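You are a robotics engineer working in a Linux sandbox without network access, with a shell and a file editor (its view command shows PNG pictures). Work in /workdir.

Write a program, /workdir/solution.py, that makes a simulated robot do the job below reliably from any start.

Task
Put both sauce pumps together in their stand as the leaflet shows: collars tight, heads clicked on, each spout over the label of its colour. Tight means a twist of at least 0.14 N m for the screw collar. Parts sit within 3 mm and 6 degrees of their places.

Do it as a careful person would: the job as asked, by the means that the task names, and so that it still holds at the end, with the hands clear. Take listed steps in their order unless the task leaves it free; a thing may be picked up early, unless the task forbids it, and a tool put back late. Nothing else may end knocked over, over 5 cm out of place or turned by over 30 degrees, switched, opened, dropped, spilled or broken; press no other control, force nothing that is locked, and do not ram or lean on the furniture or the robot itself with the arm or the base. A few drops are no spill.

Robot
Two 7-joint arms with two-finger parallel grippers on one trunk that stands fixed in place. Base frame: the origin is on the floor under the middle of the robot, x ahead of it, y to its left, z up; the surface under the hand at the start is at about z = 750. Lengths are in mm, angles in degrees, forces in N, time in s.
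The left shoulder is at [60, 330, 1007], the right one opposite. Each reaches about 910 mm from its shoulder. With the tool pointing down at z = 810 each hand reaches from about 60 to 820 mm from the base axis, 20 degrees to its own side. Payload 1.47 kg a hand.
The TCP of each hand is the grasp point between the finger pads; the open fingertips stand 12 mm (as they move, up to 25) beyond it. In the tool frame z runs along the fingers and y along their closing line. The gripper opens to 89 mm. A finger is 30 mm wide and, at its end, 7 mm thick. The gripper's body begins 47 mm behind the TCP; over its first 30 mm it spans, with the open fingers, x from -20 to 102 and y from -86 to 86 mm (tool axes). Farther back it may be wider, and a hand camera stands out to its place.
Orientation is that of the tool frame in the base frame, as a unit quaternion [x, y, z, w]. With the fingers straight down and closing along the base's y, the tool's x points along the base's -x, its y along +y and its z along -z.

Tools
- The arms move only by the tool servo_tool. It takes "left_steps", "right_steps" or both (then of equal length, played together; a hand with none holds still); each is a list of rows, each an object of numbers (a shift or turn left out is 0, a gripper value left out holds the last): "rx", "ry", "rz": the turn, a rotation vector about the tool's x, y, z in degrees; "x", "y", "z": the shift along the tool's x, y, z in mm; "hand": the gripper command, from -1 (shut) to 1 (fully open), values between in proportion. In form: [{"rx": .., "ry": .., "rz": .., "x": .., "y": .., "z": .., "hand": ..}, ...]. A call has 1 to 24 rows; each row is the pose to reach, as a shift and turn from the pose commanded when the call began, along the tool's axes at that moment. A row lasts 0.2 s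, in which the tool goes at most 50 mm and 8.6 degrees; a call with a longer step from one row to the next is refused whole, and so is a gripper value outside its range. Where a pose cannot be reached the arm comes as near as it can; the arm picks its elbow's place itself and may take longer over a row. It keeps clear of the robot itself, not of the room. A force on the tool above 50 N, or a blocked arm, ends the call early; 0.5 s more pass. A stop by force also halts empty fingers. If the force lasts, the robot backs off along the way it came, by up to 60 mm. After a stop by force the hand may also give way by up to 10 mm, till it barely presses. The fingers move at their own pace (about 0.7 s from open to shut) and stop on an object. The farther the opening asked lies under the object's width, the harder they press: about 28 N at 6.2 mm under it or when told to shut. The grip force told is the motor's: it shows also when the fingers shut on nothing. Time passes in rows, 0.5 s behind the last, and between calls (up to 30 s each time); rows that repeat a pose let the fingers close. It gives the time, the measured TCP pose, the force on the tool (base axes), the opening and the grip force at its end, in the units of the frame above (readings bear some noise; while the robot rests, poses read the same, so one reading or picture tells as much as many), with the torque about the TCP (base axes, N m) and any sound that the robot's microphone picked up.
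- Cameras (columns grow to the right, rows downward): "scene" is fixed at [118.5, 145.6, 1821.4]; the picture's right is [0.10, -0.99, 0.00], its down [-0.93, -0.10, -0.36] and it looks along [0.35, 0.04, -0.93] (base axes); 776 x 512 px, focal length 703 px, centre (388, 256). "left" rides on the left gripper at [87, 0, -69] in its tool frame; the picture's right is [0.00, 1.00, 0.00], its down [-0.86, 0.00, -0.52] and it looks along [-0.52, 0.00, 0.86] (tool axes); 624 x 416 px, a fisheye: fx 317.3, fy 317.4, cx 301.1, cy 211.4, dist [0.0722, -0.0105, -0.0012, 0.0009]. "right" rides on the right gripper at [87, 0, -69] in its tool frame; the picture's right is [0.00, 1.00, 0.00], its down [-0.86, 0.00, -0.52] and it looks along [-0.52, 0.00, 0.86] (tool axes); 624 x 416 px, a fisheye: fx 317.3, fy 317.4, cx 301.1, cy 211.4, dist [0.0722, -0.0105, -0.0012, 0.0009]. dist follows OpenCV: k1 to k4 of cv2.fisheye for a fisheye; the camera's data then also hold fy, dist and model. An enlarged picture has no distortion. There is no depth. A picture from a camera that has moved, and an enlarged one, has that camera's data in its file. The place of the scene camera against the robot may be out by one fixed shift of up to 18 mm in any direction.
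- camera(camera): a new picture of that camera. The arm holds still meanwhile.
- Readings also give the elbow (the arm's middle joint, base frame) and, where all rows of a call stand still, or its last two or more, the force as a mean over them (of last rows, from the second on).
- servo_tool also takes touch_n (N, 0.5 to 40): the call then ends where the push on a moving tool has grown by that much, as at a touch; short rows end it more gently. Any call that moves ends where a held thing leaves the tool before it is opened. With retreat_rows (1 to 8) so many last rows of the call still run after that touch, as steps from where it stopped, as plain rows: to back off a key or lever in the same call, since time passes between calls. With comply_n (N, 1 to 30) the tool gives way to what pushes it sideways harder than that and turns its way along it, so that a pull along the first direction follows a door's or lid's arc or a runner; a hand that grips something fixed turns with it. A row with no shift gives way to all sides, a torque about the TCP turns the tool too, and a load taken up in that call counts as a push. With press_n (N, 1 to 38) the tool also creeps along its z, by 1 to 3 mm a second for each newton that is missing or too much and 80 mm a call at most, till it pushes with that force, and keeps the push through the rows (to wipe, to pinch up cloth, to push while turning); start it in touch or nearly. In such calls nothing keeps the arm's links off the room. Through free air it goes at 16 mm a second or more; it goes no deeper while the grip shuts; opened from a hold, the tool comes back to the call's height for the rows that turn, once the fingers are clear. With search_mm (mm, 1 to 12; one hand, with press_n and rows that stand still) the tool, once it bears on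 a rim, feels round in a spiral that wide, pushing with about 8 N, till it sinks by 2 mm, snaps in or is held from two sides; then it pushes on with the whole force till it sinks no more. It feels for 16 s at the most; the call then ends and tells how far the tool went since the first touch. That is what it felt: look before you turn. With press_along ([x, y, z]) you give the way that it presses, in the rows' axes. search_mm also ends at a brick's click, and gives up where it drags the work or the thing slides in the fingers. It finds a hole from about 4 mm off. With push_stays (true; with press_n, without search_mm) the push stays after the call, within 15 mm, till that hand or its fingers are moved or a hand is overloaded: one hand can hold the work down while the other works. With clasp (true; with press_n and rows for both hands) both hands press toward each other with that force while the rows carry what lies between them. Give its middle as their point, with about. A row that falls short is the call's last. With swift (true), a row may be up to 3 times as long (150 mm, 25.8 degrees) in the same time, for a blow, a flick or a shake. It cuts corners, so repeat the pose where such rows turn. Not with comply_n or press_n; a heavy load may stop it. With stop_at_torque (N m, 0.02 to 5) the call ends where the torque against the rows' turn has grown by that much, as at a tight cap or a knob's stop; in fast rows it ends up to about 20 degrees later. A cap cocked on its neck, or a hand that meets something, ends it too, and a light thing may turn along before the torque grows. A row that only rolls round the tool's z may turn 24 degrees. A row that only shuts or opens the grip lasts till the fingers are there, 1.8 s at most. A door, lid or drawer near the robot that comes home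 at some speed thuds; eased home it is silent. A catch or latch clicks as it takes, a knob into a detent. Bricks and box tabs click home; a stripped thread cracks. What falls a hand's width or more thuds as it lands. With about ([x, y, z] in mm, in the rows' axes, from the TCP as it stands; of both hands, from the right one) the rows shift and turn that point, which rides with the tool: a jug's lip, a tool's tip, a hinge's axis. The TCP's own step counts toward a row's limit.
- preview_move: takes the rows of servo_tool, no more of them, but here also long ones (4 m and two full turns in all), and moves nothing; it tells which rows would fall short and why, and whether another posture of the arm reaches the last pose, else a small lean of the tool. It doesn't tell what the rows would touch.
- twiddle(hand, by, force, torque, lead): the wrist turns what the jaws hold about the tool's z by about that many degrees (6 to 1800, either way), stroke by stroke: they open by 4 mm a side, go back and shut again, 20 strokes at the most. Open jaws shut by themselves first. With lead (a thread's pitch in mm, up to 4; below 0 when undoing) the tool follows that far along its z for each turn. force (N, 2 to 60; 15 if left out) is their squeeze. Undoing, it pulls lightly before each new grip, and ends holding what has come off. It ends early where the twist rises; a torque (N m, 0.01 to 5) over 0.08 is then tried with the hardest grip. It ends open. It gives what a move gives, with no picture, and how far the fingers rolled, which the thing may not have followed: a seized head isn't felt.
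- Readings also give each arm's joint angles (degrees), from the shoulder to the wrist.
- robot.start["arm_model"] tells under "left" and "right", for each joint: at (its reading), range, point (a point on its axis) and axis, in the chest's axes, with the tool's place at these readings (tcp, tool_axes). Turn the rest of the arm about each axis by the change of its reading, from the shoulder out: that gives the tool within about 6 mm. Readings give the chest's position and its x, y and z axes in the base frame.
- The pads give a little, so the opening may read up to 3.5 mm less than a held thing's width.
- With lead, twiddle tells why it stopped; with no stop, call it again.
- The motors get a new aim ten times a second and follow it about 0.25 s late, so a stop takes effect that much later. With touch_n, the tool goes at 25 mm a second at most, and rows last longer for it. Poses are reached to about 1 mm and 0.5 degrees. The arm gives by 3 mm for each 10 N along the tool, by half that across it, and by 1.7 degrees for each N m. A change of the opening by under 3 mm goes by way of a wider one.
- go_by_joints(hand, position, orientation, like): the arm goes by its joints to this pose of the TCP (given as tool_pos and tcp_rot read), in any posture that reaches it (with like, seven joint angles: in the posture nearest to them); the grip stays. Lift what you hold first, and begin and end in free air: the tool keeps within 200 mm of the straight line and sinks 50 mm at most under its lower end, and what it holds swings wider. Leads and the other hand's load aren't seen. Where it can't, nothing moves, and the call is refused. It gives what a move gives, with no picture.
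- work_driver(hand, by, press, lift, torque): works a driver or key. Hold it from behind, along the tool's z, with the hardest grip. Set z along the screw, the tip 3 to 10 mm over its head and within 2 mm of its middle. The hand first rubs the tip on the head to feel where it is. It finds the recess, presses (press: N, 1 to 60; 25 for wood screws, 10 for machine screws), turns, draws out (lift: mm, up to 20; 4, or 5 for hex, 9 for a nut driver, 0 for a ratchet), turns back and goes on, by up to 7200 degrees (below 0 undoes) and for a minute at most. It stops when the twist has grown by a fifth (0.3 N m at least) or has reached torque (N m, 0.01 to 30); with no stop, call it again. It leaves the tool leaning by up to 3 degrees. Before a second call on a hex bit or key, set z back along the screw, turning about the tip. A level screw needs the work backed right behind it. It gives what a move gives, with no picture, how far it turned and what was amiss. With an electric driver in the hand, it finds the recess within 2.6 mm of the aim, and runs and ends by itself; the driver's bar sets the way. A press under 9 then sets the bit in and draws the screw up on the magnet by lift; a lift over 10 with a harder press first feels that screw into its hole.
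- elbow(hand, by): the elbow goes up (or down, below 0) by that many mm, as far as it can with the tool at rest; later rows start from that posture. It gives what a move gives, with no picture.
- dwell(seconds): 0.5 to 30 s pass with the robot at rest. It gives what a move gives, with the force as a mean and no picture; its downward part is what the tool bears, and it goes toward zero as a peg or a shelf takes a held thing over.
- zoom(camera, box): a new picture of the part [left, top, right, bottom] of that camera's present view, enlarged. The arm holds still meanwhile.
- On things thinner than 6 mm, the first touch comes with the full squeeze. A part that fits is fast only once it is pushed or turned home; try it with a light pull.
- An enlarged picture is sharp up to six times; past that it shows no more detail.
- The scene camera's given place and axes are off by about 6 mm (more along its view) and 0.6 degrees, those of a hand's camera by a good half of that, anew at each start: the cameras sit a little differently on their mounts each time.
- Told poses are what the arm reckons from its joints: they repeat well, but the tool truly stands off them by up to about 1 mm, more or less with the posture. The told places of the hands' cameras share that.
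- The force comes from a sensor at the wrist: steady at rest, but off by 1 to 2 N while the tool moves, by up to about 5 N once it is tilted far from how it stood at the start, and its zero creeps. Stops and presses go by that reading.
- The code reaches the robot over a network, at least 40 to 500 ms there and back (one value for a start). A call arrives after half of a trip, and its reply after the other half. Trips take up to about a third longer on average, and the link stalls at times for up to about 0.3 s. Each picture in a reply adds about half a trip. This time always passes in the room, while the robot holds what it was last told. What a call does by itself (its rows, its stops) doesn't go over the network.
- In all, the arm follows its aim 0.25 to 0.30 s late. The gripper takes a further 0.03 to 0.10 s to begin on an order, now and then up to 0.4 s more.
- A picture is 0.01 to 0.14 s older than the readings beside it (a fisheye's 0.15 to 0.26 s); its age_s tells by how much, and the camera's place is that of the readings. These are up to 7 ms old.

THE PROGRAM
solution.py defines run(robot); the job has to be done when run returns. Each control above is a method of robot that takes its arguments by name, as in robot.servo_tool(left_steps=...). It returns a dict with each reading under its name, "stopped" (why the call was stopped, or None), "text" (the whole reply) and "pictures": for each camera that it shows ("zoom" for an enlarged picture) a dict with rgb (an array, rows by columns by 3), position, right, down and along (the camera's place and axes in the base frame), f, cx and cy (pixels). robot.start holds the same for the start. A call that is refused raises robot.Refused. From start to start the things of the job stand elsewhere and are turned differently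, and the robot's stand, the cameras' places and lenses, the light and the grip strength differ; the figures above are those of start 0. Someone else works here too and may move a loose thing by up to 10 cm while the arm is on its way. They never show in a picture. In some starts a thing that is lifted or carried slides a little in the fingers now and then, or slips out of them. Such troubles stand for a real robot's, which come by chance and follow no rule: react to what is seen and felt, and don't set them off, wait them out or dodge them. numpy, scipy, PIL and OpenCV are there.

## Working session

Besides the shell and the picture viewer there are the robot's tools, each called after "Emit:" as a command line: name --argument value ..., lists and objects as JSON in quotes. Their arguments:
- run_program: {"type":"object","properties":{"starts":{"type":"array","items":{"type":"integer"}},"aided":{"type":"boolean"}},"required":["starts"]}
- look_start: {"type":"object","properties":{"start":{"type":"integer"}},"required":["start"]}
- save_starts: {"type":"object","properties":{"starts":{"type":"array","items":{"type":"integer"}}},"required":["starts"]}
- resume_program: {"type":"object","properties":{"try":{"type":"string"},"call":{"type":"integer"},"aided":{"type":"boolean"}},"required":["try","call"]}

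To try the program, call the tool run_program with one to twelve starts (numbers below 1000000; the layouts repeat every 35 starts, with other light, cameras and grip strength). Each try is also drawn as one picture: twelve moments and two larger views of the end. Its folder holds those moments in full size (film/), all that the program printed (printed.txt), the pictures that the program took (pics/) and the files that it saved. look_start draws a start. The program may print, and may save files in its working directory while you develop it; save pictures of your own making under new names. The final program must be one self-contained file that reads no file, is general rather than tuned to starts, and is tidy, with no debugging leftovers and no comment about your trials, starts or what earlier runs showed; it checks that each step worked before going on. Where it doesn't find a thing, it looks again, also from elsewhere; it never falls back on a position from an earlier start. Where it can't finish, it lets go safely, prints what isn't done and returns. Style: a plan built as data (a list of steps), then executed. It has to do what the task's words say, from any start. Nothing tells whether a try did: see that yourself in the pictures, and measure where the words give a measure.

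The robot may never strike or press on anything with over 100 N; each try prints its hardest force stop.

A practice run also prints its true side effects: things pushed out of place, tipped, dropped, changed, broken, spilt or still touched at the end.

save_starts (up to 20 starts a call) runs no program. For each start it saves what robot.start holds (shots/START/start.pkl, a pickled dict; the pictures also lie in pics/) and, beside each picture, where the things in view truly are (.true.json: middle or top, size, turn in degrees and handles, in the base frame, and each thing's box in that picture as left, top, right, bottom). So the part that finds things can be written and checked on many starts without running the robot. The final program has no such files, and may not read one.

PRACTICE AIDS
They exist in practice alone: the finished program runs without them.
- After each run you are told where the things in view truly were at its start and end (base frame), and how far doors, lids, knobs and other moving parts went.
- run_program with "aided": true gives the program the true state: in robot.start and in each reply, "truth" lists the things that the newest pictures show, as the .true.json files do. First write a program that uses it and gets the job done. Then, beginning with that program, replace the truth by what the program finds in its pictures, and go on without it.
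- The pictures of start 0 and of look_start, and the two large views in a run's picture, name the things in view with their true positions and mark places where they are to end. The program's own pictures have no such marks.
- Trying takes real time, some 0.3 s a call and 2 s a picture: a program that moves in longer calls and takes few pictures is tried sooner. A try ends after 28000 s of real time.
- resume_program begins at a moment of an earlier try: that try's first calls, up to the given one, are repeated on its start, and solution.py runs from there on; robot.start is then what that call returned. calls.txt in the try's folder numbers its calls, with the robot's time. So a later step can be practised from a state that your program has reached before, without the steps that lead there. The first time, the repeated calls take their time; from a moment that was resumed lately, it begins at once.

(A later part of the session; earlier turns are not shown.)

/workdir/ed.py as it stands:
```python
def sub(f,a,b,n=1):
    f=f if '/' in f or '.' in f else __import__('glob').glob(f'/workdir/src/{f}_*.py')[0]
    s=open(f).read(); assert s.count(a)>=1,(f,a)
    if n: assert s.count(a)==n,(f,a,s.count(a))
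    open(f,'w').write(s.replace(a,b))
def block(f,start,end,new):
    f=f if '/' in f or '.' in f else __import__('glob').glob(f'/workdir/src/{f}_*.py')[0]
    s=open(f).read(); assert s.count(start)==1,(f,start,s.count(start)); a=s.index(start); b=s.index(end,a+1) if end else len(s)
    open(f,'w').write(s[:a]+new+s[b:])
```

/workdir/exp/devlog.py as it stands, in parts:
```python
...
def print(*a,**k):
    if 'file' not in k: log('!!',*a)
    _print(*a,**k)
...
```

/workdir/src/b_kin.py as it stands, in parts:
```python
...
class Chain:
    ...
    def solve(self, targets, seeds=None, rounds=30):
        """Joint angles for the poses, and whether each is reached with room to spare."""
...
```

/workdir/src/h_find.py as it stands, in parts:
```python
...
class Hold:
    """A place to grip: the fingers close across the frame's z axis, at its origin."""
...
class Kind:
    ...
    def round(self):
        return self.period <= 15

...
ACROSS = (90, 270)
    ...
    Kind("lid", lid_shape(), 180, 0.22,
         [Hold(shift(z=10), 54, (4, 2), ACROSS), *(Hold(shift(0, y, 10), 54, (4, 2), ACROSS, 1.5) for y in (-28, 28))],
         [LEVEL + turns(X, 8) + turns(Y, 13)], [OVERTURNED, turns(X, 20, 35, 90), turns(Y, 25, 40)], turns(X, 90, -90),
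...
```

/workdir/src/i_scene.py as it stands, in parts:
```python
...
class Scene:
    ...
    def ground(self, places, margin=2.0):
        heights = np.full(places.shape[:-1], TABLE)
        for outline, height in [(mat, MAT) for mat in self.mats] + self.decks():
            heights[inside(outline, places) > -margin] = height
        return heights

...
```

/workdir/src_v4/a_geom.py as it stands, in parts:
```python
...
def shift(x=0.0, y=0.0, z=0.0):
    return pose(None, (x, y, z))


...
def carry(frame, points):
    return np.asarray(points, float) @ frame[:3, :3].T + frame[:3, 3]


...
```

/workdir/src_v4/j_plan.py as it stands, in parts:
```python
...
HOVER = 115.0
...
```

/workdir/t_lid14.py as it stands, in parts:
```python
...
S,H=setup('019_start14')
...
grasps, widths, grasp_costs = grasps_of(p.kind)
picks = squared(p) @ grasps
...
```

```bash
cd /workdir; export OMP_NUM_THREADS=1 OPENBLAS_NUM_THREADS=1; cat >> t_lid14.py <<'E'
print('----')
h=H[0]
q,re=h.chain.solve(picks[ok]); re2=h.chain.solve(picks[ok]@shift(z=-HOVER),q,rounds=10)[1]
for k,i in enumerate(ok):
    if grasps[i][2,3]>29:
        w=carry(picks[i],c); print(picks[i][:3,3].round(),picks[i][:3,0].round(1),re[k],re2[k],q[k].round(),(w[:,2]-S.ground(w)).min().round())
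E
python3 t_lid14.py | sed -n '/----/,$p'; sed -n 1,82p src/b_kin.py
```

```text
----
[619. 367. 783.] [ 1. -0.  0.] True True [ -0.  31.  -0. 107. -18.  42.  12.] -38.0
[619. 367. 783.] [-1.  0. -0.] True True [ -16.   32.   17.  106.  -30.   46. -160.] -38.0
[613. 367. 783.] [ 1. -0.  0.] True True [ -0.  30.  -0. 109. -18.  42.  12.] -38.0
[625. 367. 783.] [-1.  0. -0.] True True [ -16.   33.   18.  105.  -31.   46. -160.] -38.0
[625. 367. 783.] [ 1. -0.  0.] True True [  0.  32.  -0. 106. -18.  43.  12.] -38.0
[613. 367. 783.] [-1.  0. -0.] True True [ -16.   31.   17.  108.  -30.   45. -160.] -38.0
[608. 367. 783.] [ 1. -0.  0.] True True [ -0.  29.  -0. 110. -18.  41.  13.] -38.0
[630. 367. 783.] [-1.  0. -0.] True True [ -16.   34.   18.  103.  -31.   47. -160.] -38.0
[630. 367. 783.] [ 1. -0.  0.] True True [  0.  33.  -0. 104. -17.  44.  12.] -38.0
[608. 367. 783.] [-1.  0. -0.] True True [ -16.   31.   17.  109.  -30.   44. -160.] -38.0
[591. 368. 783.] [ 1. -0.  0.] True True [ -0.  27.  -0. 114. -19.  40.  13.] -38.0
[591. 368. 783.] [-1.  0. -0.] True True [ -15.   28.   16.  114.  -30.   42. -160.] -38.0
[585. 368. 783.] [ 1. -0.  0.] True True [ -0.  26.  -0. 116. -19.  39.  14.] -38.0
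[590. 367. 783.] [ 1.   0.  -0.2] True True [  1.  36.  -0.  97. -13.  63.   9.] -39.0
[597. 368. 783.] [-1.  0. -0.] True True [ -16.   29.   16.  112.  -30.   43. -160.] -38.0
[597. 368. 783.] [ 1. -0.  0.] True True [ -0.  28.  -0. 113. -19.  40.  13.] -38.0
[585. 368. 783.] [-1.  0. -0.] True True [ -15.   27.   16.  115.  -29.   42. -160.] -38.0
[590. 367. 783.] [-1.  -0.   0.2] True True [ -20.   39.   26.   96.  -30.   67. -161.] -39.0
[580. 368. 783.] [ 1. -0.  0.] True True [ -0.  25.  -0. 117. -19.  39.  14.] -38.0
[585. 367. 785.] [ 1.   0.  -0.2] True True [  1.  35.  -0.  98. -13.  62.   9.] -37.0
[602. 368. 783.] [-1.  0. -0.] True True [ -16.   30.   16.  111.  -30.   44. -160.] -38.0
[602. 368. 783.] [ 1. -0.  0.] True True [ -0.  28.  -0. 112. -18.  41.  13.] -38.0
[580. 368. 783.] [-1.  0. -0.] True True [ -15.   26.   15.  116.  -29.   41. -160.] -38.0
[585. 367. 785.] [-1.  -0.   0.2] True True [ -21.   38.   26.   97.  -29.   67. -161.] -37.0
[647. 367. 783.] [ 1. -0.  0.] True True [  0.  36.  -0. 100. -17.  45.  11.] -38.0
[647. 367. 783.] [-1.  0. -0.] True True [ -16.   37.   19.   99.  -32.   49. -160.] -38.0
[641. 367. 783.] [ 1. -0.  0.] True True [  0.  35.  -0. 101. -17.  45.  11.] -38.0
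[653. 367. 783.] [-1.  0. -0.] True True [ -16.   38.   20.   97.  -32.   50. -160.] -38.0
[653. 367. 783.] [ 1. -0.  0.] True True [  0.  37.  -0.  98. -17.  46.  11.] -38.0
[641. 367. 783.] [-1.  0. -0.] True True [ -16.   36.   19.  100.  -31.   49. -160.] -38.0
[636. 367. 783.] [ 1. -0.  0.] True True [  0.  34.  -0. 103. -17.  44.  12.] -38.0
[658. 367. 783.] [-1.  0. -0.] True True [ -16.   39.   20.   95.  -32.   51. -160.] -38.0
[658. 367. 783.] [ 1. -0.  0.] True True [  0.  37.  -0.  96. -16.  47.  11.] -38.0
[636. 367. 783.] [-1.  0. -0.] True True [ -16.   35.   18.  102.  -31.   48. -160.] -38.0


# ---------------------------------------------------------------- arm kinematics

def small_turns(matrices):
    """The rotation vectors of some rotations short of half a turn, in radians."""
    axes = (matrices - matrices.transpose(0, 2, 1))[:, (2, 0, 1), (1, 2, 0)]
    sizes = np.arctan2(np.linalg.norm(axes, axis=1), np.trace(matrices, axis1=1, axis2=2) - 1)
    return unit(axes) * sizes[:, None]


class Chain:
    """One arm's joints, for many postures at once."""

    def __init__(self, model, chest):
        self.at = np.array(model["at"], float)
        self.low, self.high = np.array(model["range"], float).T
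        self.points = carry(chest, model["point"])
        self.axes = unit(np.array(model["axis"], float) @ chest[:3, :3].T)
        turn = Rotation.from_matrix(np.array(model["tool_axes"], float).T).as_matrix()
        self.tool = chest @ pose(turn, model["tcp"])
        self.shoulder = self.points[0]
        self.cross = np.array([np.cross(np.eye(3), a) for a in self.axes])

    def forward(self, joints):
        """The tool's poses, and each joint's place and axis."""
        turns = np.radians(np.atleast_2d(joints) - self.at)
        count = len(turns)
        turn, place = np.tile(np.eye(3), (count, 1, 1)), np.zeros((count, 3))
        points, axes = np.empty((count, 7, 3)), np.empty((count, 7, 3))
        for j, cross in enumerate(self.cross):
            points[:, j], axes[:, j] = turn @ self.points[j] + place, turn @ self.axes[j]
            sin, cos = np.sin(turns[:, j, None, None]), np.cos(turns[:, j, None, None])
            turn = turn @ (np.eye(3) + sin * cross + (1 - cos) * (cross @ cross))
            place = points[:, j] - turn @ self.points[j]
        frames = np.tile(np.eye(4), (count, 1, 1))
        frames[:, :3, :3], frames[:, :3, 3] = turn, place
        return frames @ self.tool, points, axes

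    def plain_postures(self, targets):
        """Elbow up, the arm in the upright plane through the target, the wrist rolled to suit."""
        joints = np.tile([0.0, 15, 0, 100, 0, 80, 0], (len(targets), 1))
        ahead = self.forward(joints[0])[0][0, :3, 3] - self.shoulder
        wrist = targets[:, :3, 3] - 200 * targets[:, :3, 2] - self.shoulder
        swing = np.degrees(np.arctan2(wrist[:, 1], wrist[:, 0]) - math.atan2(ahead[1], ahead[0]))
        joints[:, 0] = wrap(swing) * np.sign(self.axes[0, 2])
        tools, _, axes = self.forward(joints)
        rest = tools[:, :3, :3].transpose(0, 2, 1) @ targets[:, :3, :3]
        roll = np.degrees(np.arctan2(rest[:, 1, 0] - rest[:, 0, 1], rest[:, 0, 0] + rest[:, 1, 1]))
        joints[:, 6] = roll * np.sign(np.sum(axes[:, 6] * tools[:, :3, 2], axis=1))
        return joints

    def solve(self, targets, seeds=None, rounds=30):
        """Joint angles for the poses, and whether each is reached with room to spare."""
        targets = np.asarray(targets).reshape(-1, 4, 4)
        joints = self.plain_postures(targets) if seeds is None else np.array(seeds, float).reshape(-1, 7)
        low, high = self.low + JOINT_MARGIN, self.high - JOINT_MARGIN
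        low[3] = ELBOW_LEAST
        for k in range(rounds + 1):
            joints = np.clip(joints, low, high)
            tools, points, axes = self.forward(joints)
            miss = targets[:, :3, :3] @ tools[:, :3, :3].transpose(0, 2, 1)
            error = np.hstack([(targets[:, :3, 3] - tools[:, :3, 3]) / 300, small_turns(miss)])
            if k == rounds:
                break
            jacobian = np.concatenate([np.cross(axes, tools[:, None, :3, 3] - points) / 300, axes], axis=2)
            freedom = np.clip(np.minimum(joints - low, high - joints) / 6, 0.02, 1)
            pull = np.zeros_like(joints)
            if k < rounds - 6:
                pull[:, 2] = -0.3 * np.radians(joints[:, 2])
                pull[:, 6] = -np.radians(joints[:, 6] - np.clip(joints[:, 6], low[6] + 10, high[6] - 10))
            weighted = jacobian * freedom[:, :, None]
            normal = jacobian.transpose(0, 2, 1) @ weighted + 2e-4 * np.eye(6)
            wanted = error - np.einsum("nji,nj->ni", jacobian, pull)
            step = pull + (weighted @ np.linalg.solve(normal, wanted[:, :, None]))[:, :, 0]
            joints = joints + np.degrees(step / np.maximum(1, np.abs(step).max(axis=1, keepdims=True) / 0.35))
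        reached = np.abs(error).max(axis=1) < 2e-3
        return joints, reached


JOINT_MARGIN = 12.0
ELBOW_LEAST = 30.0
```

```bash
cd /workdir; export OMP_NUM_THREADS=1 OPENBLAS_NUM_THREADS=1; grep -n "def lid_shape" -A14 src/c_shapes.py; grep -n "def tool_pose" -A8 src/*.py; python3 - <<'E'
from ed import *
sub('h','''[Hold(shift(z=10), 54, (4, 2), ACROSS), *(Hold(shift(0, y, 10), 54, (4, 2), ACROSS, 1.5) for y in (-28, 28))],''',
'''[Hold(shift(z=10), 54, (4, 2), ACROSS), *(Hold(shift(0, y, 10), 54, (4, 2), ACROSS, 1.5) for y in (-28, 28)),
          Hold(shift(z=16), 46.6, (1.6,), (0, 180), 3, (0,))],''')
E
python3 t_plan.py 019_start14 | head -5
```

```text
146:def lid_shape():
147-    shape = Shape(4).block((-27, 27), (-47, 47), (6, 14)).ring(14.3, 14).ring(14.3, 6)
148-    for side in (-1, 1):
149-        shape.block((-22.3, 22.3), sorted((18 * side, 42.4 * side)), (0, 6))
150-        shape.block((-20, 20), sorted((19 * side, 23.3 * side)), (14, 18.6))
151-    return shape.paint("black", lattice((-20, 0, 20), (-40, -30, 30, 40), (0, 14)),
152-                       lattice((-21, 21), (-10, 10), (6, 14)))
153-
154-
155-def barrel_shape():
156-    shape = Shape().post(13.4, 2.5, 88).post(11, 0, 2.5, False).block((-18, 18), (-18, 18), (88, 92))
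157-    shape.post(13.4, 92, 106).ring(13.4, 106).ring(11.3, 106).ring(13.4, 2.5)
158-    return shape.paint("steel", sleeve(13.4, 15, 35, 55, 75), lattice((-15, 15), (-15, 15), [92]))
159-
160-
src/a_geom.py:94:def tool_pose(place, yaw, pitch=0.0):
src/a_geom.py-95-    """Fingers down, the camera's side toward `yaw`, the fingers swung toward that side by `pitch`."""
src/a_geom.py-96-    return upright(*place, yaw) @ spin(X, 180) @ spin(Y, pitch)
019_start14
  jar [467. 596. 801.] t0 3s 0.5 l w52.0 lean 0->0 tip [-0. -0. 54.] to [615. 280. 758.] t0
  jar [753. 522. 798.] t11 0s 4.0 l w52.0 lean 32->30 tip [ 0.  1. 64.] to [615. 188. 758.] t0
  lid [468. 242. 759.] t1 3s 1.7 l w54.0 lean 1->0 tip [-0. -0.  6.] to [615. 280. 840.] t0
  lid [619. 372. 763.] t12 2s 9.1 l w46.6 lean 12->0 tip [-11.   0.  14.] to [615. 188. 840.] t0Traceback (most recent call last):
  File "/workdir/t_plan.py", line 28, in <module>
    p=c[0]; print(f'  {name} {p.middle.round()} t{p.tilt:.0f}',' | '.join(route(S,H,p,name,colour)),flush=True)
            ~~~~~^^^^^^^^^^^^^^^^^^^^^^^^^^^^^^^^^^^^^^^^^^^^^^^^^^^^^^^^^^^^^^^^^^^^^^^^^^^^^^^^^^^^^^^^^^^^^^
BrokenPipeError: [Errno 32] Broken pipe
Exception ignored on flushing sys.stdout:
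BrokenPipeError: [Errno 32] Broken pipe
```

Emit:
run_program --starts '[36,37,41,42,43,45,46,47,49,53,59,66]' --aided true

```text
start 36: the program ran to its end; ended at 1270 s after 619 calls; force stops 0; side effects: none; picture: runs/020_start36/film.png
truly, at the start (base frame, mm): pump stand middle [542.0, 77.0, 774.0], turned 34.0 degrees; sauce jar middle [691.0, 389.0, 798.0], turned -30.0 degrees; jar lid middle [525.0, 551.0, 764.0], turned -70.0 degrees; pump barrel middle [639.0, -359.0, 766.0], turned -177.0 degrees; valve ball middle [488.0, 209.0, 757.0], turned 75.0 degrees; pump spring middle [647.0, -197.0, 789.0], turned -49.0 degrees; pump plunger middle [391.0, 31.0, 784.0], turned -136.0 degrees; sauce jar middle [577.0, 288.0, 799.0], turned -96.0 degrees; jar lid middle [410.0, 448.0, 767.0], turned 0.0 degrees; pump barrel middle [677.0, -130.0, 803.0], turned -180.0 degrees; valve ball middle [362.0, -149.0, 757.0], turned 27.0 degrees; pump spring middle [366.0, -27.0, 781.0], turned -55.0 degrees; pump plunger middle [577.0, -163.0, 792.0], turned 150.0 degrees; screw collar middle [485.0, -288.0, 764.0], turned 59.0 degrees; red pump head middle [418.0, -379.0, 762.0], turned 0.0 degrees; screw collar middle [557.0, -354.0, 758.0], turned 27.0 degrees
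truly, at the end (base frame, mm): pump stand middle [542.0, 77.0, 774.0], turned 34.0 degrees; sauce jar middle [504.0, 51.0, 802.0], turned -147.0 degrees; jar lid middle [580.0, 103.0, 849.0], turned -148.0 degrees; pump barrel middle [581.0, 103.0, 819.0], turned 32.0 degrees; valve ball middle [581.0, 103.0, 775.0], turned -134.0 degrees; pump spring middle [504.0, 51.0, 806.0], turned 104.0 degrees; pump plunger middle [504.0, 50.0, 871.0], turned -119.0 degrees; sauce jar middle [580.0, 103.0, 802.0], turned -147.0 degrees; jar lid middle [504.0, 51.0, 849.0], turned 33.0 degrees; pump barrel middle [504.0, 50.0, 819.0], turned 122.0 degrees; valve ball middle [504.0, 50.0, 775.0], turned -80.0 degrees; pump spring middle [581.0, 103.0, 806.0], turned 177.0 degrees; pump plunger middle [581.0, 103.0, 871.0], turned -57.0 degrees; screw collar middle [581.0, 103.0, 868.0], turned 107.0 degrees; red pump head middle [517.0, 32.0, 907.0], turned 34.0 degrees; screw collar middle [504.0, 50.0, 868.0], turned 59.0 degrees
Both pumps are put together.
sim 1270.3 real 2140 cpu 192 calls 619 views 121

start 37: the program ran to its end; ended at 2363 s after 1128 calls; force stops 0; side effects: none; picture: runs/020_start37/film.png
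truly, at the start (base frame, mm): pump stand middle [656.0, 205.0, 774.0], turned -97.0 degrees; sauce jar middle [729.0, 576.0, 800.0], turned -52.0 degrees; jar lid middle [598.0, 541.0, 767.0], turned 105.0 degrees; pump barrel middle [590.0, -63.0, 811.0], turned -28.0 degrees; valve ball middle [476.0, -155.0, 757.0], turned 75.0 degrees; pump spring middle [514.0, 74.0, 781.0], turned -9.0 degrees; pump plunger middle [538.0, 173.0, 784.0], turned -105.0 degrees; sauce jar middle [703.0, 465.0, 802.0], turned -86.0 degrees; jar lid middle [593.0, 436.0, 767.0], turned -77.0 degrees; pump barrel middle [783.0, -350.0, 766.0], turned 5.0 degrees; valve ball middle [764.0, -81.0, 757.0], turned -24.0 degrees; pump spring middle [646.0, 56.0, 781.0], turned -100.0 degrees; pump plunger middle [655.0, -284.0, 758.0], turned 176.0 degrees; screw collar middle [784.0, 190.0, 758.0], turned 81.0 degrees; red pump head middle [571.0, -318.0, 762.0], turned 55.0 degrees; screw collar middle [472.0, -83.0, 762.0], turned 120.0 degrees
truly, at the end (base frame, mm): pump stand middle [656.0, 205.0, 774.0], turned -97.0 degrees; sauce jar middle [649.0, 159.0, 802.0], turned -98.0 degrees; jar lid middle [649.0, 160.0, 849.0], turned 81.0 degrees; pump barrel middle [662.0, 251.0, 819.0], turned -11.0 degrees; valve ball middle [662.0, 251.0, 775.0], turned 141.0 degrees; pump spring middle [662.0, 251.0, 806.0], turned -5.0 degrees; pump plunger middle [662.0, 251.0, 871.0], turned -74.0 degrees; sauce jar middle [662.0, 251.0, 802.0], turned -98.0 degrees; jar lid middle [662.0, 251.0, 849.0], turned -99.0 degrees; pump barrel middle [649.0, 160.0, 819.0], turned 82.0 degrees; pump spring middle [650.0, 160.0, 806.0], turned -143.0 degrees; pump plunger middle [650.0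, 160.0, 871.0], turned -69.0 degrees; screw collar middle [649.0, 160.0, 868.0], turned 13.0 degrees; red pump head middle [640.0, 254.0, 906.0], turned -97.0 degrees; screw collar middle [662.0, 251.0, 868.0], turned -174.0 degrees; green pump head middle [655.0, 39.0, 762.0], turned 84.0 degrees
While trying to fit the lid of the green pump: the jar is not where it was thought to be.
While trying to fit the lid of the green pump: the lid slipped out of the fingers.
While trying to fit the lid of the green pump: the lid slipped out of the fingers.
While trying to fit the plunger of the green pump: the plunger slipped out of the fingers.
While trying to fit the plunger of the green pump: the plunger slipped out of the fingers.
While trying to fit the head of the green pump: the green head slipped out of the fingers.
While trying to fit the head of the green pump: no green head is in sight that can be taken.
While trying to fit the head of the green pump: no green head is in sight that can be taken.
While trying to fit the head of the green pump: no green head is in sight that can be taken.
While trying to fit the head of the green pump: no green head is in sight that can be taken.
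Not done: fit the head of the green pump; see that the red spout is over its label; see that the green spout is over its label
sim 2363.1 real 3438 cpu 297 calls 1128 views 240

start 41: the program ran to its end; ended at 1226 s after 630 calls; force stops 0; side effects: none; picture: runs/020_start41/film.png
truly, at the start (base frame, mm): pump stand middle [602.0, 201.0, 774.0], turned -92.0 degrees; sauce jar middle [461.0, 253.0, 794.0], turned 124.0 degrees; jar lid middle [656.0, 405.0, 767.0], turned 104.0 degrees; pump barrel middle [718.0, 153.0, 803.0], turned -56.0 degrees; valve ball middle [432.0, 181.0, 757.0], turned -8.0 degrees; pump spring middle [649.0, 65.0, 781.0], turned 39.0 degrees; pump plunger middle [457.0, 133.0, 784.0], turned -18.0 degrees; sauce jar middle [429.0, 395.0, 799.0], turned 5.0 degrees; jar lid middle [694.0, 529.0, 767.0], turned -12.0 degrees; pump barrel middle [604.0, -130.0, 811.0], turned 17.0 degrees; valve ball middle [639.0, 10.0, 765.0], turned -22.0 degrees; pump spring middle [644.0, -342.0, 781.0], turned -159.0 degrees; pump plunger middle [624.0, -25.0, 792.0], turned -156.0 degrees; screw collar middle [588.0, -318.0, 758.0], turned -44.0 degrees; red pump head middle [525.0, 30.0, 766.0], turned -137.0 degrees; screw collar middle [692.0, -25.0, 766.0], turned 50.0 degrees
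truly, at the end (base frame, mm): pump stand middle [602.0, 201.0, 774.0], turned -92.0 degrees; sauce jar middle [604.0, 247.0, 802.0], turned 87.0 degrees; jar lid middle [601.0, 156.0, 849.0], turned 87.0 degrees; pump barrel middle [604.0, 248.0, 819.0], turned 84.0 degrees; valve ball middle [604.0, 248.0, 775.0], turned 45.0 degrees; pump spring middle [604.0, 248.0, 806.0], turned -144.0 degrees; pump plunger middle [604.0, 248.0, 871.0], turned 4.0 degrees; sauce jar middle [600.0, 155.0, 802.0], turned -93.0 degrees; jar lid middle [604.0, 247.0, 849.0], turned -94.0 degrees; pump barrel middle [601.0, 157.0, 819.0], turned -4.0 degrees; valve ball middle [601.0, 157.0, 775.0], turned 10.0 degrees; pump spring middle [601.0, 156.0, 806.0], turned 103.0 degrees; pump plunger middle [601.0, 156.0, 871.0], turned -143.0 degrees; screw collar middle [601.0, 157.0, 868.0], turned -64.0 degrees; red pump head middle [581.0, 249.0, 906.0], turned -93.0 degrees; screw collar middle [604.0, 248.0, 868.0], turned 47.0 degrees
Both pumps are put together.
sim 1226.1 real 2099 cpu 196 calls 630 views 122

start 42: the program ran to its end; ended at 1231 s after 571 calls; force stops 0; side effects: none; picture: runs/020_start42/film.png
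truly, at the start (base frame, mm): pump stand middle [530.0, 137.0, 774.0], turned 153.0 degrees; sauce jar middle [659.0, 442.0, 802.0], turned -129.0 degrees; jar lid middle [442.0, 443.0, 767.0], turned 125.0 degrees; pump barrel middle [572.0, -350.0, 803.0], turned -160.0 degrees; valve ball middle [574.0, -59.0, 765.0], turned 29.0 degrees; pump spring middle [374.0, -13.0, 781.0], turned 53.0 degrees; pump plunger middle [672.0, 60.0, 784.0], turned 100.0 degrees; sauce jar middle [578.0, 328.0, 802.0], turned -104.0 degrees; jar lid middle [421.0, 286.0, 764.0], turned 86.0 degrees; pump barrel middle [490.0, -8.0, 803.0], turned 80.0 degrees; valve ball middle [562.0, -263.0, 765.0], turned 81.0 degrees; pump spring middle [526.0, -92.0, 789.0], turned 14.0 degrees; pump plunger middle [666.0, -345.0, 784.0], turned 58.0 degrees; screw collar middle [660.0, -120.0, 763.0], turned 20.0 degrees; red pump head middle [454.0, -88.0, 770.0], turned -100.0 degrees; screw collar middle [459.0, -349.0, 758.0], turned -80.0 degrees
truly, at the end (base frame, mm): pump stand middle [530.0, 137.0, 774.0], turned 153.0 degrees; sauce jar middle [571.0, 116.0, 802.0], turned -28.0 degrees; jar lid middle [571.0, 117.0, 849.0], turned -28.0 degrees; pump barrel middle [489.0, 157.0, 819.0], turned -118.0 degrees; valve ball middle [572.0, 116.0, 775.0], turned -161.0 degrees; pump spring middle [572.0, 116.0, 806.0], turned 62.0 degrees; pump plunger middle [572.0, 116.0, 871.0], turned -75.0 degrees; sauce jar middle [489.0, 158.0, 802.0], turned 152.0 degrees; jar lid middle [489.0, 158.0, 849.0], turned 152.0 degrees; pump barrel middle [572.0, 116.0, 819.0], turned -118.0 degrees; valve ball middle [489.0, 157.0, 775.0], turned 116.0 degrees; pump spring middle [488.0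, 157.0, 807.0], turned 12.0 degrees; pump plunger middle [488.0, 157.0, 872.0], turned 105.0 degrees; screw collar middle [489.0, 157.0, 868.0], turned 152.0 degrees; red pump head middle [583.0, 136.0, 906.0], turned 153.0 degrees; screw collar middle [572.0, 116.0, 868.0], turned 12.0 degrees
Both pumps are put together.
sim 1230.6 real 1959 cpu 168 calls 571 views 108

start 43: the program ran to its end; ended at 1299 s after 669 calls; force stops 0; side effects: none; picture: runs/020_start43/film.png
truly, at the start (base frame, mm): pump stand middle [616.0, 150.0, 774.0], turned -95.0 degrees; sauce jar middle [636.0, 369.0, 802.0], turned 165.0 degrees; jar lid middle [477.0, 479.0, 767.0], turned 54.0 degrees; pump barrel middle [472.0, 118.0, 803.0], turned 115.0 degrees; valve ball middle [558.0, 6.0, 757.0], turned 116.0 degrees; pump spring middle [585.0, -327.0, 781.0], turned -140.0 degrees; pump plunger middle [649.0, -321.0, 784.0], turned 19.0 degrees; sauce jar middle [456.0, 222.0, 794.0], turned -16.0 degrees; jar lid middle [497.0, 355.0, 767.0], turned -178.0 degrees; pump barrel middle [555.0, -210.0, 811.0], turned 110.0 degrees; valve ball middle [690.0, -73.0, 765.0], turned 132.0 degrees; pump spring middle [543.0, -274.0, 789.0], turned 3.0 degrees; pump plunger middle [422.0, -216.0, 784.0], turned 56.0 degrees; screw collar middle [736.0, 78.0, 758.0], turned 11.0 degrees; red pump head middle [550.0, -151.0, 770.0], turned -96.0 degrees; screw collar middle [759.0, -133.0, 758.0], turned -133.0 degrees
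truly, at the end (base frame, mm): pump stand middle [616.0, 150.0, 774.0], turned -95.0 degrees; sauce jar middle [621.0, 196.0, 802.0], turned -96.0 degrees; jar lid middle [613.0, 104.0, 849.0], turned -97.0 degrees; pump barrel middle [621.0, 195.0, 819.0], turned -97.0 degrees; valve ball middle [621.0, 195.0, 775.0], turned 38.0 degrees; pump spring middle [621.0, 195.0, 806.0], turned 175.0 degrees; pump plunger middle [612.0, 104.0, 871.0], turned 12.0 degrees; sauce jar middle [612.0, 104.0, 802.0], turned -96.0 degrees; jar lid middle [621.0, 196.0, 849.0], turned 83.0 degrees; pump barrel middle [612.0, 104.0, 819.0], turned 82.0 degrees; pump spring middle [612.0, 104.0, 806.0], turned 148.0 degrees; pump plunger middle [621.0, 195.0, 871.0], turned -88.0 degrees; screw collar middle [621.0, 195.0, 868.0], turned 50.0 degrees; red pump head middle [597.0, 196.0, 906.0], turned -95.0 degrees; screw collar middle [612.0, 104.0, 868.0], turned -140.0 degrees; green pump head middle [589.0, 106.0, 906.0], turned -95.0 degrees
While trying to fit the lid of the red pump: the jar is not where it was thought to be.
While trying to fit the spring of the red pump: the fingers did not get round the spring.
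Both pumps are put together.
sim 1299.4 real 2126 cpu 187 calls 669 views 130

start 45: the program ran to its end; ended at 2088 s after 738 calls; force stops 0; side effects: none; picture: runs/020_start45/film.png
truly, at the start (base frame, mm): pump stand middle [748.0, 189.0, 774.0], turned 74.0 degrees; sauce jar middle [801.0, 590.0, 799.0], turned 176.0 degrees; jar lid middle [608.0, 497.0, 767.0], turned 39.0 degrees; pump barrel middle [791.0, -74.0, 811.0], turned 33.0 degrees; valve ball middle [758.0, 48.0, 757.0], turned 0.0 degrees; pump spring middle [629.0, -135.0, 789.0], turned -165.0 degrees; pump plunger middle [525.0, 56.0, 784.0], turned 82.0 degrees; sauce jar middle [712.0, 599.0, 799.0], turned 156.0 degrees; jar lid middle [653.0, 366.0, 767.0], turned -168.0 degrees; pump barrel middle [598.0, -338.0, 803.0], turned 65.0 degrees; valve ball middle [606.0, 154.0, 757.0], turned 171.0 degrees; pump spring middle [756.0, -240.0, 781.0], turned -93.0 degrees; pump plunger middle [640.0, -75.0, 792.0], turned 75.0 degrees; screw collar middle [550.0, 174.0, 758.0], turned 89.0 degrees; red pump head middle [755.0, -321.0, 762.0], turned -15.0 degrees; screw collar middle [525.0, -225.0, 762.0], turned 116.0 degrees
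truly, at the end (base frame, mm): pump stand middle [748.0, 189.0, 774.0], turned 74.0 degrees; sauce jar middle [801.0, 590.0, 799.0], turned 176.0 degrees; jar lid middle [608.0, 497.0, 767.0], turned 39.0 degrees; pump barrel middle [791.0, -74.0, 811.0], turned 33.0 degrees; valve ball middle [758.0, 48.0, 757.0], turned 0.0 degrees; pump spring middle [629.0, -135.0, 789.0], turned -165.0 degrees; pump plunger middle [525.0, 56.0, 784.0], turned 82.0 degrees; sauce jar middle [712.0, 599.0, 799.0], turned 156.0 degrees; jar lid middle [653.0, 366.0, 767.0], turned -168.0 degrees; pump barrel middle [598.0, -338.0, 803.0], turned 65.0 degrees; valve ball middle [606.0, 154.0, 757.0], turned 171.0 degrees; pump spring middle [756.0, -240.0, 781.0], turned -93.0 degrees; pump plunger middle [640.0, -75.0, 792.0], turned 75.0 degrees; screw collar middle [550.0, 174.0, 758.0], turned 89.0 degrees; red pump head middle [755.0, -321.0, 762.0], turned -15.0 degrees; screw collar middle [525.0, -225.0, 762.0], turned 116.0 degrees
While trying to fit the jar of the red pump: no jar is in sight that can be taken.
While trying to fit the jar of the red pump: no jar is in sight that can be taken.
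While trying to fit the jar of the red pump: no jar is in sight that can be taken.
While trying to fit the jar of the red pump: no jar is in sight that can be taken.
Not done: fit the jar of the red pump; fit the jar of the green pump; fit the lid of the red pump; fit the lid of the green pump; fit the barrel of the red pump; fit the barrel of the green pump; fit the ball of the red pump; fit the ball of the green pump; fit the spring of the red pump; fit the spring of the green pump; fit the plunger of the red pump; fit the plunger of the green pump; fit the collar of the red pump; tighten the collar of the red pump; fit the collar of the green pump; tighten the collar of the green pump; fit the head of the red pump; fit the head of the green pump; see that the red spout is over its label; see that the green spout is over its label
sim 2087.5 real 3556 cpu 904 calls 738 views 225

start 46: the program ran to its end; ended at 1133 s after 577 calls; force stops 0; side effects: none; picture: runs/020_start46/film.png
truly, at the start (base frame, mm): pump stand middle [561.0, 222.0, 774.0], turned 94.0 degrees; sauce jar middle [486.0, 612.0, 802.0], turned -176.0 degrees; jar lid middle [344.0, 580.0, 767.0], turned 15.0 degrees; pump barrel middle [588.0, -155.0, 811.0], turned 136.0 degrees; valve ball middle [381.0, 227.0, 757.0], turned -25.0 degrees; pump spring middle [468.0, -280.0, 781.0], turned -163.0 degrees; pump plunger middle [445.0, 314.0, 784.0], turned 91.0 degrees; sauce jar middle [692.0, 530.0, 794.0], turned 24.0 degrees; jar lid middle [435.0, 410.0, 767.0], turned 98.0 degrees; pump barrel middle [605.0, 84.0, 803.0], turned 90.0 degrees; valve ball middle [493.0, -80.0, 765.0], turned 32.0 degrees; pump spring middle [643.0, 8.0, 759.0], turned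 89.0 degrees; pump plunger middle [373.0, 176.0, 784.0], turned 121.0 degrees; screw collar middle [377.0, 282.0, 758.0], turned -76.0 degrees; red pump head middle [327.0, -68.0, 762.0], turned 176.0 degrees; screw collar middle [561.0, -225.0, 758.0], turned 90.0 degrees
truly, at the end (base frame, mm): pump stand middle [561.0, 222.0, 774.0], turned 94.0 degrees; sauce jar middle [559.0, 268.0, 802.0], turned 93.0 degrees; jar lid middle [564.0, 176.0, 849.0], turned 93.0 degrees; pump barrel middle [564.0, 175.0, 819.0], turned -88.0 degrees; valve ball middle [564.0, 175.0, 775.0], turned -60.0 degrees; pump spring middle [564.0, 175.0, 806.0], turned -167.0 degrees; pump plunger middle [559.0, 269.0, 871.0], turned 82.0 degrees; sauce jar middle [564.0, 176.0, 802.0], turned 93.0 degrees; jar lid middle [559.0, 268.0, 849.0], turned 92.0 degrees; pump barrel middle [559.0, 269.0, 819.0], turned 4.0 degrees; valve ball middle [559.0, 269.0, 775.0], turned -18.0 degrees; pump spring middle [559.0, 269.0, 806.0], turned -80.0 degrees; pump plunger middle [564.0, 175.0, 871.0], turned 140.0 degrees; screw collar middle [564.0, 175.0, 868.0], turned 107.0 degrees; red pump head middle [587.0, 176.0, 907.0], turned 94.0 degrees; screw collar middle [559.0, 269.0, 868.0], turned -146.0 degrees
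Both pumps are put together.
sim 1132.8 real 2061 cpu 187 calls 577 views 107

start 47: the program ran to its end; ended at 1942 s after 667 calls; force stops 0; side effects: none; picture: runs/020_start47/film.png
truly, at the start (base frame, mm): pump stand middle [645.0, 147.0, 774.0], turned -108.0 degrees; sauce jar middle [538.0, 558.0, 798.0], turned 85.0 degrees; jar lid middle [492.0, 180.0, 759.0], turned -154.0 degrees; pump barrel middle [528.0, -340.0, 803.0], turned 121.0 degrees; valve ball middle [458.0, 82.0, 757.0], turned 79.0 degrees; pump spring middle [709.0, 5.0, 781.0], turned -24.0 degrees; pump plunger middle [416.0, -231.0, 784.0], turned 34.0 degrees; sauce jar middle [759.0, 440.0, 794.0], turned 73.0 degrees; jar lid middle [466.0, 283.0, 760.0], turned 91.0 degrees; pump barrel middle [443.0, 28.0, 803.0], turned -77.0 degrees; valve ball middle [480.0, -76.0, 765.0], turned 72.0 degrees; pump spring middle [682.0, -82.0, 789.0], turned 71.0 degrees; pump plunger middle [690.0, -346.0, 784.0], turned 126.0 degrees; screw collar middle [452.0, -338.0, 758.0], turned 118.0 degrees; red pump head middle [442.0, -78.0, 770.0], turned 179.0 degrees; screw collar middle [630.0, -295.0, 762.0], turned 19.0 degrees
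truly, at the end (base frame, mm): pump stand middle [645.0, 147.0, 774.0], turned -108.0 degrees; sauce jar middle [538.0, 558.0, 798.0], turned 85.0 degrees; jar lid middle [492.0, 180.0, 759.0], turned -154.0 degrees; pump barrel middle [528.0, -340.0, 803.0], turned 121.0 degrees; valve ball middle [458.0, 82.0, 757.0], turned 79.0 degrees; pump spring middle [709.0, 5.0, 781.0], turned -24.0 degrees; pump plunger middle [416.0, -231.0, 784.0], turned 34.0 degrees; sauce jar middle [759.0, 440.0, 794.0], turned 73.0 degrees; jar lid middle [466.0, 283.0, 760.0], turned 91.0 degrees; pump barrel middle [443.0, 28.0, 803.0], turned -77.0 degrees; valve ball middle [480.0, -76.0, 765.0], turned 72.0 degrees; pump spring middle [682.0, -82.0, 789.0], turned 71.0 degrees; pump plunger middle [690.0, -346.0, 784.0], turned 126.0 degrees; screw collar middle [452.0, -338.0, 758.0], turned 118.0 degrees; red pump head middle [442.0, -78.0, 770.0], turned 179.0 degrees; screw collar middle [630.0, -295.0, 762.0], turned 19.0 degrees
While trying to fit the jar of the red pump: no jar is in sight that can be taken.
While trying to fit the jar of the red pump: no jar is in sight that can be taken.
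While trying to fit the jar of the red pump: no jar is in sight that can be taken.
While trying to fit the jar of the red pump: no jar is in sight that can be taken.
Not done: fit the jar of the red pump; fit the jar of the green pump; fit the lid of the red pump; fit the lid of the green pump; fit the barrel of the red pump; fit the barrel of the green pump; fit the ball of the red pump; fit the ball of the green pump; fit the spring of the red pump; fit the spring of the green pump; fit the plunger of the red pump; fit the plunger of the green pump; fit the collar of the red pump; tighten the collar of the red pump; fit the collar of the green pump; tighten the collar of the green pump; fit the head of the red pump; fit the head of the green pump; see that the red spout is over its label; see that the green spout is over its label
sim 1942.2 real 3338 cpu 825 calls 667 views 199

start 49: the program ran to its end; ended at 870 s after 418 calls; force stops 0; side effects: sp ball green is still touched; picture: runs/020_start49/film.png
truly, at the start (base frame, mm): pump stand middle [615.0, 235.0, 774.0], turned -90.0 degrees; sauce jar middle [752.0, 523.0, 798.0], turned -25.0 degrees; jar lid middle [618.0, 373.0, 763.0], turned 89.0 degrees; pump barrel middle [639.0, -181.0, 811.0], turned 178.0 degrees; valve ball middle [576.0, 112.0, 757.0], turned -109.0 degrees; pump spring middle [683.0, -94.0, 789.0], turned -33.0 degrees; pump plunger middle [429.0, 60.0, 784.0], turned -5.0 degrees; sauce jar middle [466.0, 597.0, 802.0], turned 92.0 degrees; jar lid middle [468.0, 243.0, 759.0], turned 56.0 degrees; pump barrel middle [605.0, 89.0, 785.0], turned -7.0 degrees; valve ball middle [695.0, -44.0, 765.0], turned 45.0 degrees; pump spring middle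 [632.0, -87.0, 789.0], turned 18.0 degrees; pump plunger middle [624.0, -245.0, 784.0], turned 77.0 degrees; screw collar middle [438.0, -137.0, 764.0], turned 125.0 degrees; red pump head middle [489.0, -43.0, 770.0], turned 58.0 degrees; screw collar middle [683.0, 93.0, 758.0], turned 94.0 degrees
truly, at the end (base frame, mm): pump stand middle [615.0, 235.0, 774.0], turned -90.0 degrees; sauce jar middle [615.0, 189.0, 802.0], turned -91.0 degrees; jar lid middle [616.0, 188.0, 849.0], turned 89.0 degrees; pump barrel middle [617.0, 280.0, 819.0], turned 0.0 degrees; valve ball middle [617.0, 280.0, 775.0], turned -110.0 degrees; pump spring middle [683.0, -94.0, 789.0], turned -33.0 degrees; pump plunger middle [429.0, 60.0, 784.0], turned -5.0 degrees; sauce jar middle [616.0, 281.0, 802.0], turned 90.0 degrees; jar lid middle [616.0, 281.0, 849.0], turned -90.0 degrees; pump barrel middle [616.0, 188.0, 819.0], turned 89.0 degrees; valve ball middle [596.0, 18.0, 898.0], turned 44.0 degrees; pump spring middle [632.0, -87.0, 789.0], turned 18.0 degrees; pump plunger middle [624.0, -245.0, 784.0], turned 77.0 degrees; screw collar middle [438.0, -137.0, 764.0], turned 125.0 degrees; red pump head middle [489.0, -43.0, 770.0], turned 58.0 degrees; screw collar middle [683.0, 93.0, 758.0], turned 94.0 degrees
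While trying to fit the barrel of the green pump: the barrel is not where it was thought to be.
While trying to fit the ball of the green pump: the ball sits too deep in the fingers.
While trying to fit the ball of the green pump: the left arm fell short of its aim.
While trying to fit the ball of the green pump: the left arm fell short of its aim.
While trying to fit the ball of the green pump: the left arm fell short of its aim.
While trying to fit the ball of the green pump: the left arm fell short of its aim.
While trying to fit the ball of the green pump: the left arm fell short of its aim.
While trying to fit the ball of the green pump: the left arm fell short of its aim.
While trying to fit the ball of the green pump: the left arm fell short of its aim.
Not done: fit the ball of the green pump; fit the spring of the red pump; fit the spring of the green pump; fit the plunger of the red pump; fit the plunger of the green pump; fit the collar of the red pump; tighten the collar of the red pump; fit the collar of the green pump; tighten the collar of the green pump; fit the head of the red pump; fit the head of the green pump; see that the red spout is over its label; see that the green spout is over its label
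sim 870.1 real 1800 cpu 256 calls 418 views 91

start 53: the program ran to its end; ended at 1446 s after 622 calls; force stops 0; side effects: none; picture: runs/020_start53/film.png
truly, at the start (base frame, mm): pump stand middle [484.0, 233.0, 774.0], turned 73.0 degrees; sauce jar middle [625.0, 567.0, 799.0], turned -80.0 degrees; jar lid middle [614.0, 451.0, 764.0], turned -159.0 degrees; pump barrel middle [455.0, -226.0, 811.0], turned 96.0 degrees; valve ball middle [332.0, 237.0, 757.0], turned -81.0 degrees; pump spring middle [368.0, -67.0, 789.0], turned 116.0 degrees; pump plunger middle [549.0, -226.0, 792.0], turned 81.0 degrees; sauce jar middle [447.0, 424.0, 802.0], turned -28.0 degrees; jar lid middle [343.0, 135.0, 759.0], turned -9.0 degrees; pump barrel middle [620.0, -54.0, 803.0], turned 175.0 degrees; valve ball middle [493.0, -60.0, 765.0], turned -42.0 degrees; pump spring middle [434.0, 76.0, 781.0], turned -42.0 degrees; pump plunger middle [620.0, -168.0, 786.0], turned 120.0 degrees; screw collar middle [528.0, 86.0, 758.0], turned 95.0 degrees; red pump head middle [515.0, -136.0, 770.0], turned 169.0 degrees; screw collar middle [371.0, -282.0, 758.0], turned -138.0 degrees
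truly, at the end (base frame, mm): pump stand middle [484.0, 233.0, 774.0], turned 73.0 degrees; sauce jar middle [498.0, 277.0, 802.0], turned -108.0 degrees; jar lid middle [498.0, 277.0, 849.0], turned 71.0 degrees; pump barrel middle [471.0, 190.0, 819.0], turned 163.0 degrees; valve ball middle [471.0, 190.0, 775.0], turned 27.0 degrees; pump spring middle [498.0, 278.0, 806.0], turned 164.0 degrees; pump plunger middle [472.0, 190.0, 871.0], turned -57.0 degrees; sauce jar middle [471.0, 189.0, 802.0], turned 72.0 degrees; jar lid middle [471.0, 189.0, 849.0], turned 71.0 degrees; pump barrel middle [498.0, 278.0, 819.0], turned -18.0 degrees; valve ball middle [498.0, 278.0, 775.0], turned -164.0 degrees; pump spring middle [472.0, 190.0, 806.0], turned 124.0 degrees; pump plunger middle [498.0, 279.0, 871.0], turned -153.0 degrees; screw collar middle [471.0, 190.0, 868.0], turned 93.0 degrees; red pump head middle [494.0, 183.0, 907.0], turned 72.0 degrees; screw collar middle [498.0, 278.0, 868.0], turned -80.0 degrees
While trying to fit the plunger of the green pump: the plunger is not where it was thought to be.
Both pumps are put together.
sim 1445.5 real 2308 cpu 233 calls 622 views 125

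start 59: the program ran to its end; ended at 528 s after 284 calls; force stops 0; side effects: none; picture: runs/020_start59/film.png
truly, at the start (base frame, mm): pump stand middle [644.0, 309.0, 774.0], turned -87.0 degrees; sauce jar middle [528.0, 545.0, 802.0], turned 131.0 degrees; jar lid middle [546.0, 669.0, 767.0], turned -87.0 degrees; pump barrel middle [773.0, 27.0, 803.0], turned 44.0 degrees; valve ball middle [612.0, -187.0, 757.0], turned -179.0 degrees; pump spring middle [708.0, -18.0, 789.0], turned 149.0 degrees; pump plunger middle [494.0, -142.0, 784.0], turned 6.0 degrees; sauce jar middle [782.0, 584.0, 798.0], turned -157.0 degrees; jar lid middle [514.0, 303.0, 759.0], turned -155.0 degrees; pump barrel middle [664.0, 72.0, 811.0], turned 123.0 degrees; valve ball middle [513.0, -98.0, 765.0], turned -4.0 degrees; pump spring middle [580.0, -2.0, 789.0], turned 63.0 degrees; pump plunger middle [562.0, -87.0, 792.0], turned -19.0 degrees; screw collar middle [612.0, 162.0, 758.0], turned 125.0 degrees; red pump head middle [498.0, 11.0, 770.0], turned 164.0 degrees; screw collar middle [690.0, -180.0, 758.0], turned -110.0 degrees
truly, at the end (base frame, mm): pump stand middle [644.0, 309.0, 774.0], turned -87.0 degrees; sauce jar middle [642.0, 354.0, 802.0], turned 94.0 degrees; jar lid middle [546.0, 669.0, 767.0], turned -87.0 degrees; pump barrel middle [773.0, 27.0, 803.0], turned 44.0 degrees; valve ball middle [612.0, -187.0, 757.0], turned -179.0 degrees; pump spring middle [708.0, -18.0, 789.0], turned 149.0 degrees; pump plunger middle [494.0, -142.0, 784.0], turned 6.0 degrees; sauce jar middle [742.0, 572.0, 784.0], turned 19.0 degrees; jar lid middle [514.0, 303.0, 759.0], turned -155.0 degrees; pump barrel middle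 [664.0, 72.0, 811.0], turned 123.0 degrees; valve ball middle [513.0, -98.0, 765.0], turned -4.0 degrees; pump spring middle [580.0, -2.0, 789.0], turned 63.0 degrees; pump plunger middle [562.0, -87.0, 792.0], turned -19.0 degrees; screw collar middle [612.0, 162.0, 758.0], turned 125.0 degrees; red pump head middle [498.0, 11.0, 770.0], turned 164.0 degrees; screw collar middle [690.0, -180.0, 758.0], turned -110.0 degrees
While trying to fit the jar of the green pump: the jar slipped out of the fingers.
While trying to fit the jar of the green pump: row 1 steps farther than a row can; nothing moved.
While trying to fit the jar of the green pump: row 1 steps farther than a row can; nothing moved.
While trying to fit the jar of the green pump: the fingers did not get round the jar.
While trying to fit the jar of the green pump: row 1 steps farther than a row can; nothing moved.
While trying to fit the jar of the green pump: something is in the way of the jar.
While trying to fit the jar of the green pump: row 1 steps farther than a row can; nothing moved.
While trying to fit the jar of the green pump: the fingers did not get round the jar.
Not done: fit the jar of the green pump; fit the lid of the red pump; fit the lid of the green pump; fit the barrel of the red pump; fit the barrel of the green pump; fit the ball of the red pump; fit the ball of the green pump; fit the spring of the red pump; fit the spring of the green pump; fit the plunger of the red pump; fit the plunger of the green pump; fit the collar of the red pump; tighten the collar of the red pump; fit the collar of the green pump; tighten the collar of the green pump; fit the head of the red pump; fit the head of the green pump; see that the red spout is over its label; see that the green spout is over its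 label
sim 527.7 real 1396 cpu 187 calls 284 views 66

start 66: the program ran to its end; ended at 2777 s after 1253 calls; force stops 0; side effects: none; picture: runs/020_start66/film.png
truly, at the start (base frame, mm): pump stand middle [716.0, 141.0, 774.0], turned -98.0 degrees; sauce jar middle [782.0, 422.0, 798.0], turned -115.0 degrees; jar lid middle [527.0, 515.0, 767.0], turned 48.0 degrees; pump barrel middle [531.0, -56.0, 811.0], turned 65.0 degrees; valve ball middle [473.0, 191.0, 757.0], turned -15.0 degrees; pump spring middle [588.0, -333.0, 781.0], turned 16.0 degrees; pump plunger middle [617.0, -29.0, 784.0], turned 54.0 degrees; sauce jar middle [639.0, 352.0, 802.0], turned 10.0 degrees; jar lid middle [559.0, 242.0, 759.0], turned 103.0 degrees; pump barrel middle [470.0, -211.0, 803.0], turned 92.0 degrees; valve ball middle [614.0, -168.0, 765.0], turned -12.0 degrees; pump spring middle [783.0, -101.0, 759.0], turned 91.0 degrees; pump plunger middle [554.0, 5.0, 784.0], turned 164.0 degrees; screw collar middle [639.0, -294.0, 763.0], turned -167.0 degrees; red pump head middle [519.0, 63.0, 762.0], turned -81.0 degrees; screw collar middle [735.0, -335.0, 758.0], turned 34.0 degrees
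truly, at the end (base frame, mm): pump stand middle [716.0, 141.0, 774.0], turned -98.0 degrees; sauce jar middle [709.0, 95.0, 802.0], turned -99.0 degrees; jar lid middle [722.0, 186.0, 849.0], turned 80.0 degrees; pump barrel middle [722.0, 186.0, 819.0], turned 79.0 degrees; valve ball middle [722.0, 186.0, 775.0], turned 7.0 degrees; pump spring middle [722.0, 186.0, 807.0], turned 134.0 degrees; pump plunger middle [710.0, 95.0, 871.0], turned -88.0 degrees; sauce jar middle [723.0, 186.0, 802.0], turned -99.0 degrees; jar lid middle [710.0, 95.0, 849.0], turned -100.0 degrees; pump barrel middle [710.0, 95.0, 819.0], turned -99.0 degrees; pump plunger middle [722.0, 186.0, 872.0], turned 19.0 degrees; screw collar middle [710.0, 95.0, 868.0], turned -69.0 degrees; red pump head middle [699.0, 190.0, 907.0], turned -98.0 degrees; screw collar middle [722.0, 186.0, 868.0], turned -36.0 degrees; green pump head middle [687.0, 98.0, 907.0], turned -98.0 degrees
While trying to fit the lid of the green pump: the lid is not where it was thought to be.
While trying to fit the ball of the red pump: the ball sits too deep in the fingers.
While trying to fit the collar of the red pump: the collar did not go in.
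While trying to fit the collar of the red pump: the collar did not go in.
While trying to fit the collar of the red pump: the collar did not go in.
While trying to fit the collar of the green pump: the plunger is not where it was thought to be.
While trying to fit the collar of the green pump: the plunger is not where it was thought to be.
While trying to fit the collar of the green pump: the plunger is not where it was thought to be.
While trying to fit the collar of the green pump: the plunger is not where it was thought to be.
While trying to fit the collar of the green pump: the plunger is not where it was thought to be.
While trying to fit the collar of the green pump: the plunger is not where it was thought to be.
While trying to fit the collar of the green pump: the plunger is not where it was thought to be.
Both pumps are put together.
sim 2776.8 real 3849 cpu 245 calls 1253 views 218
```

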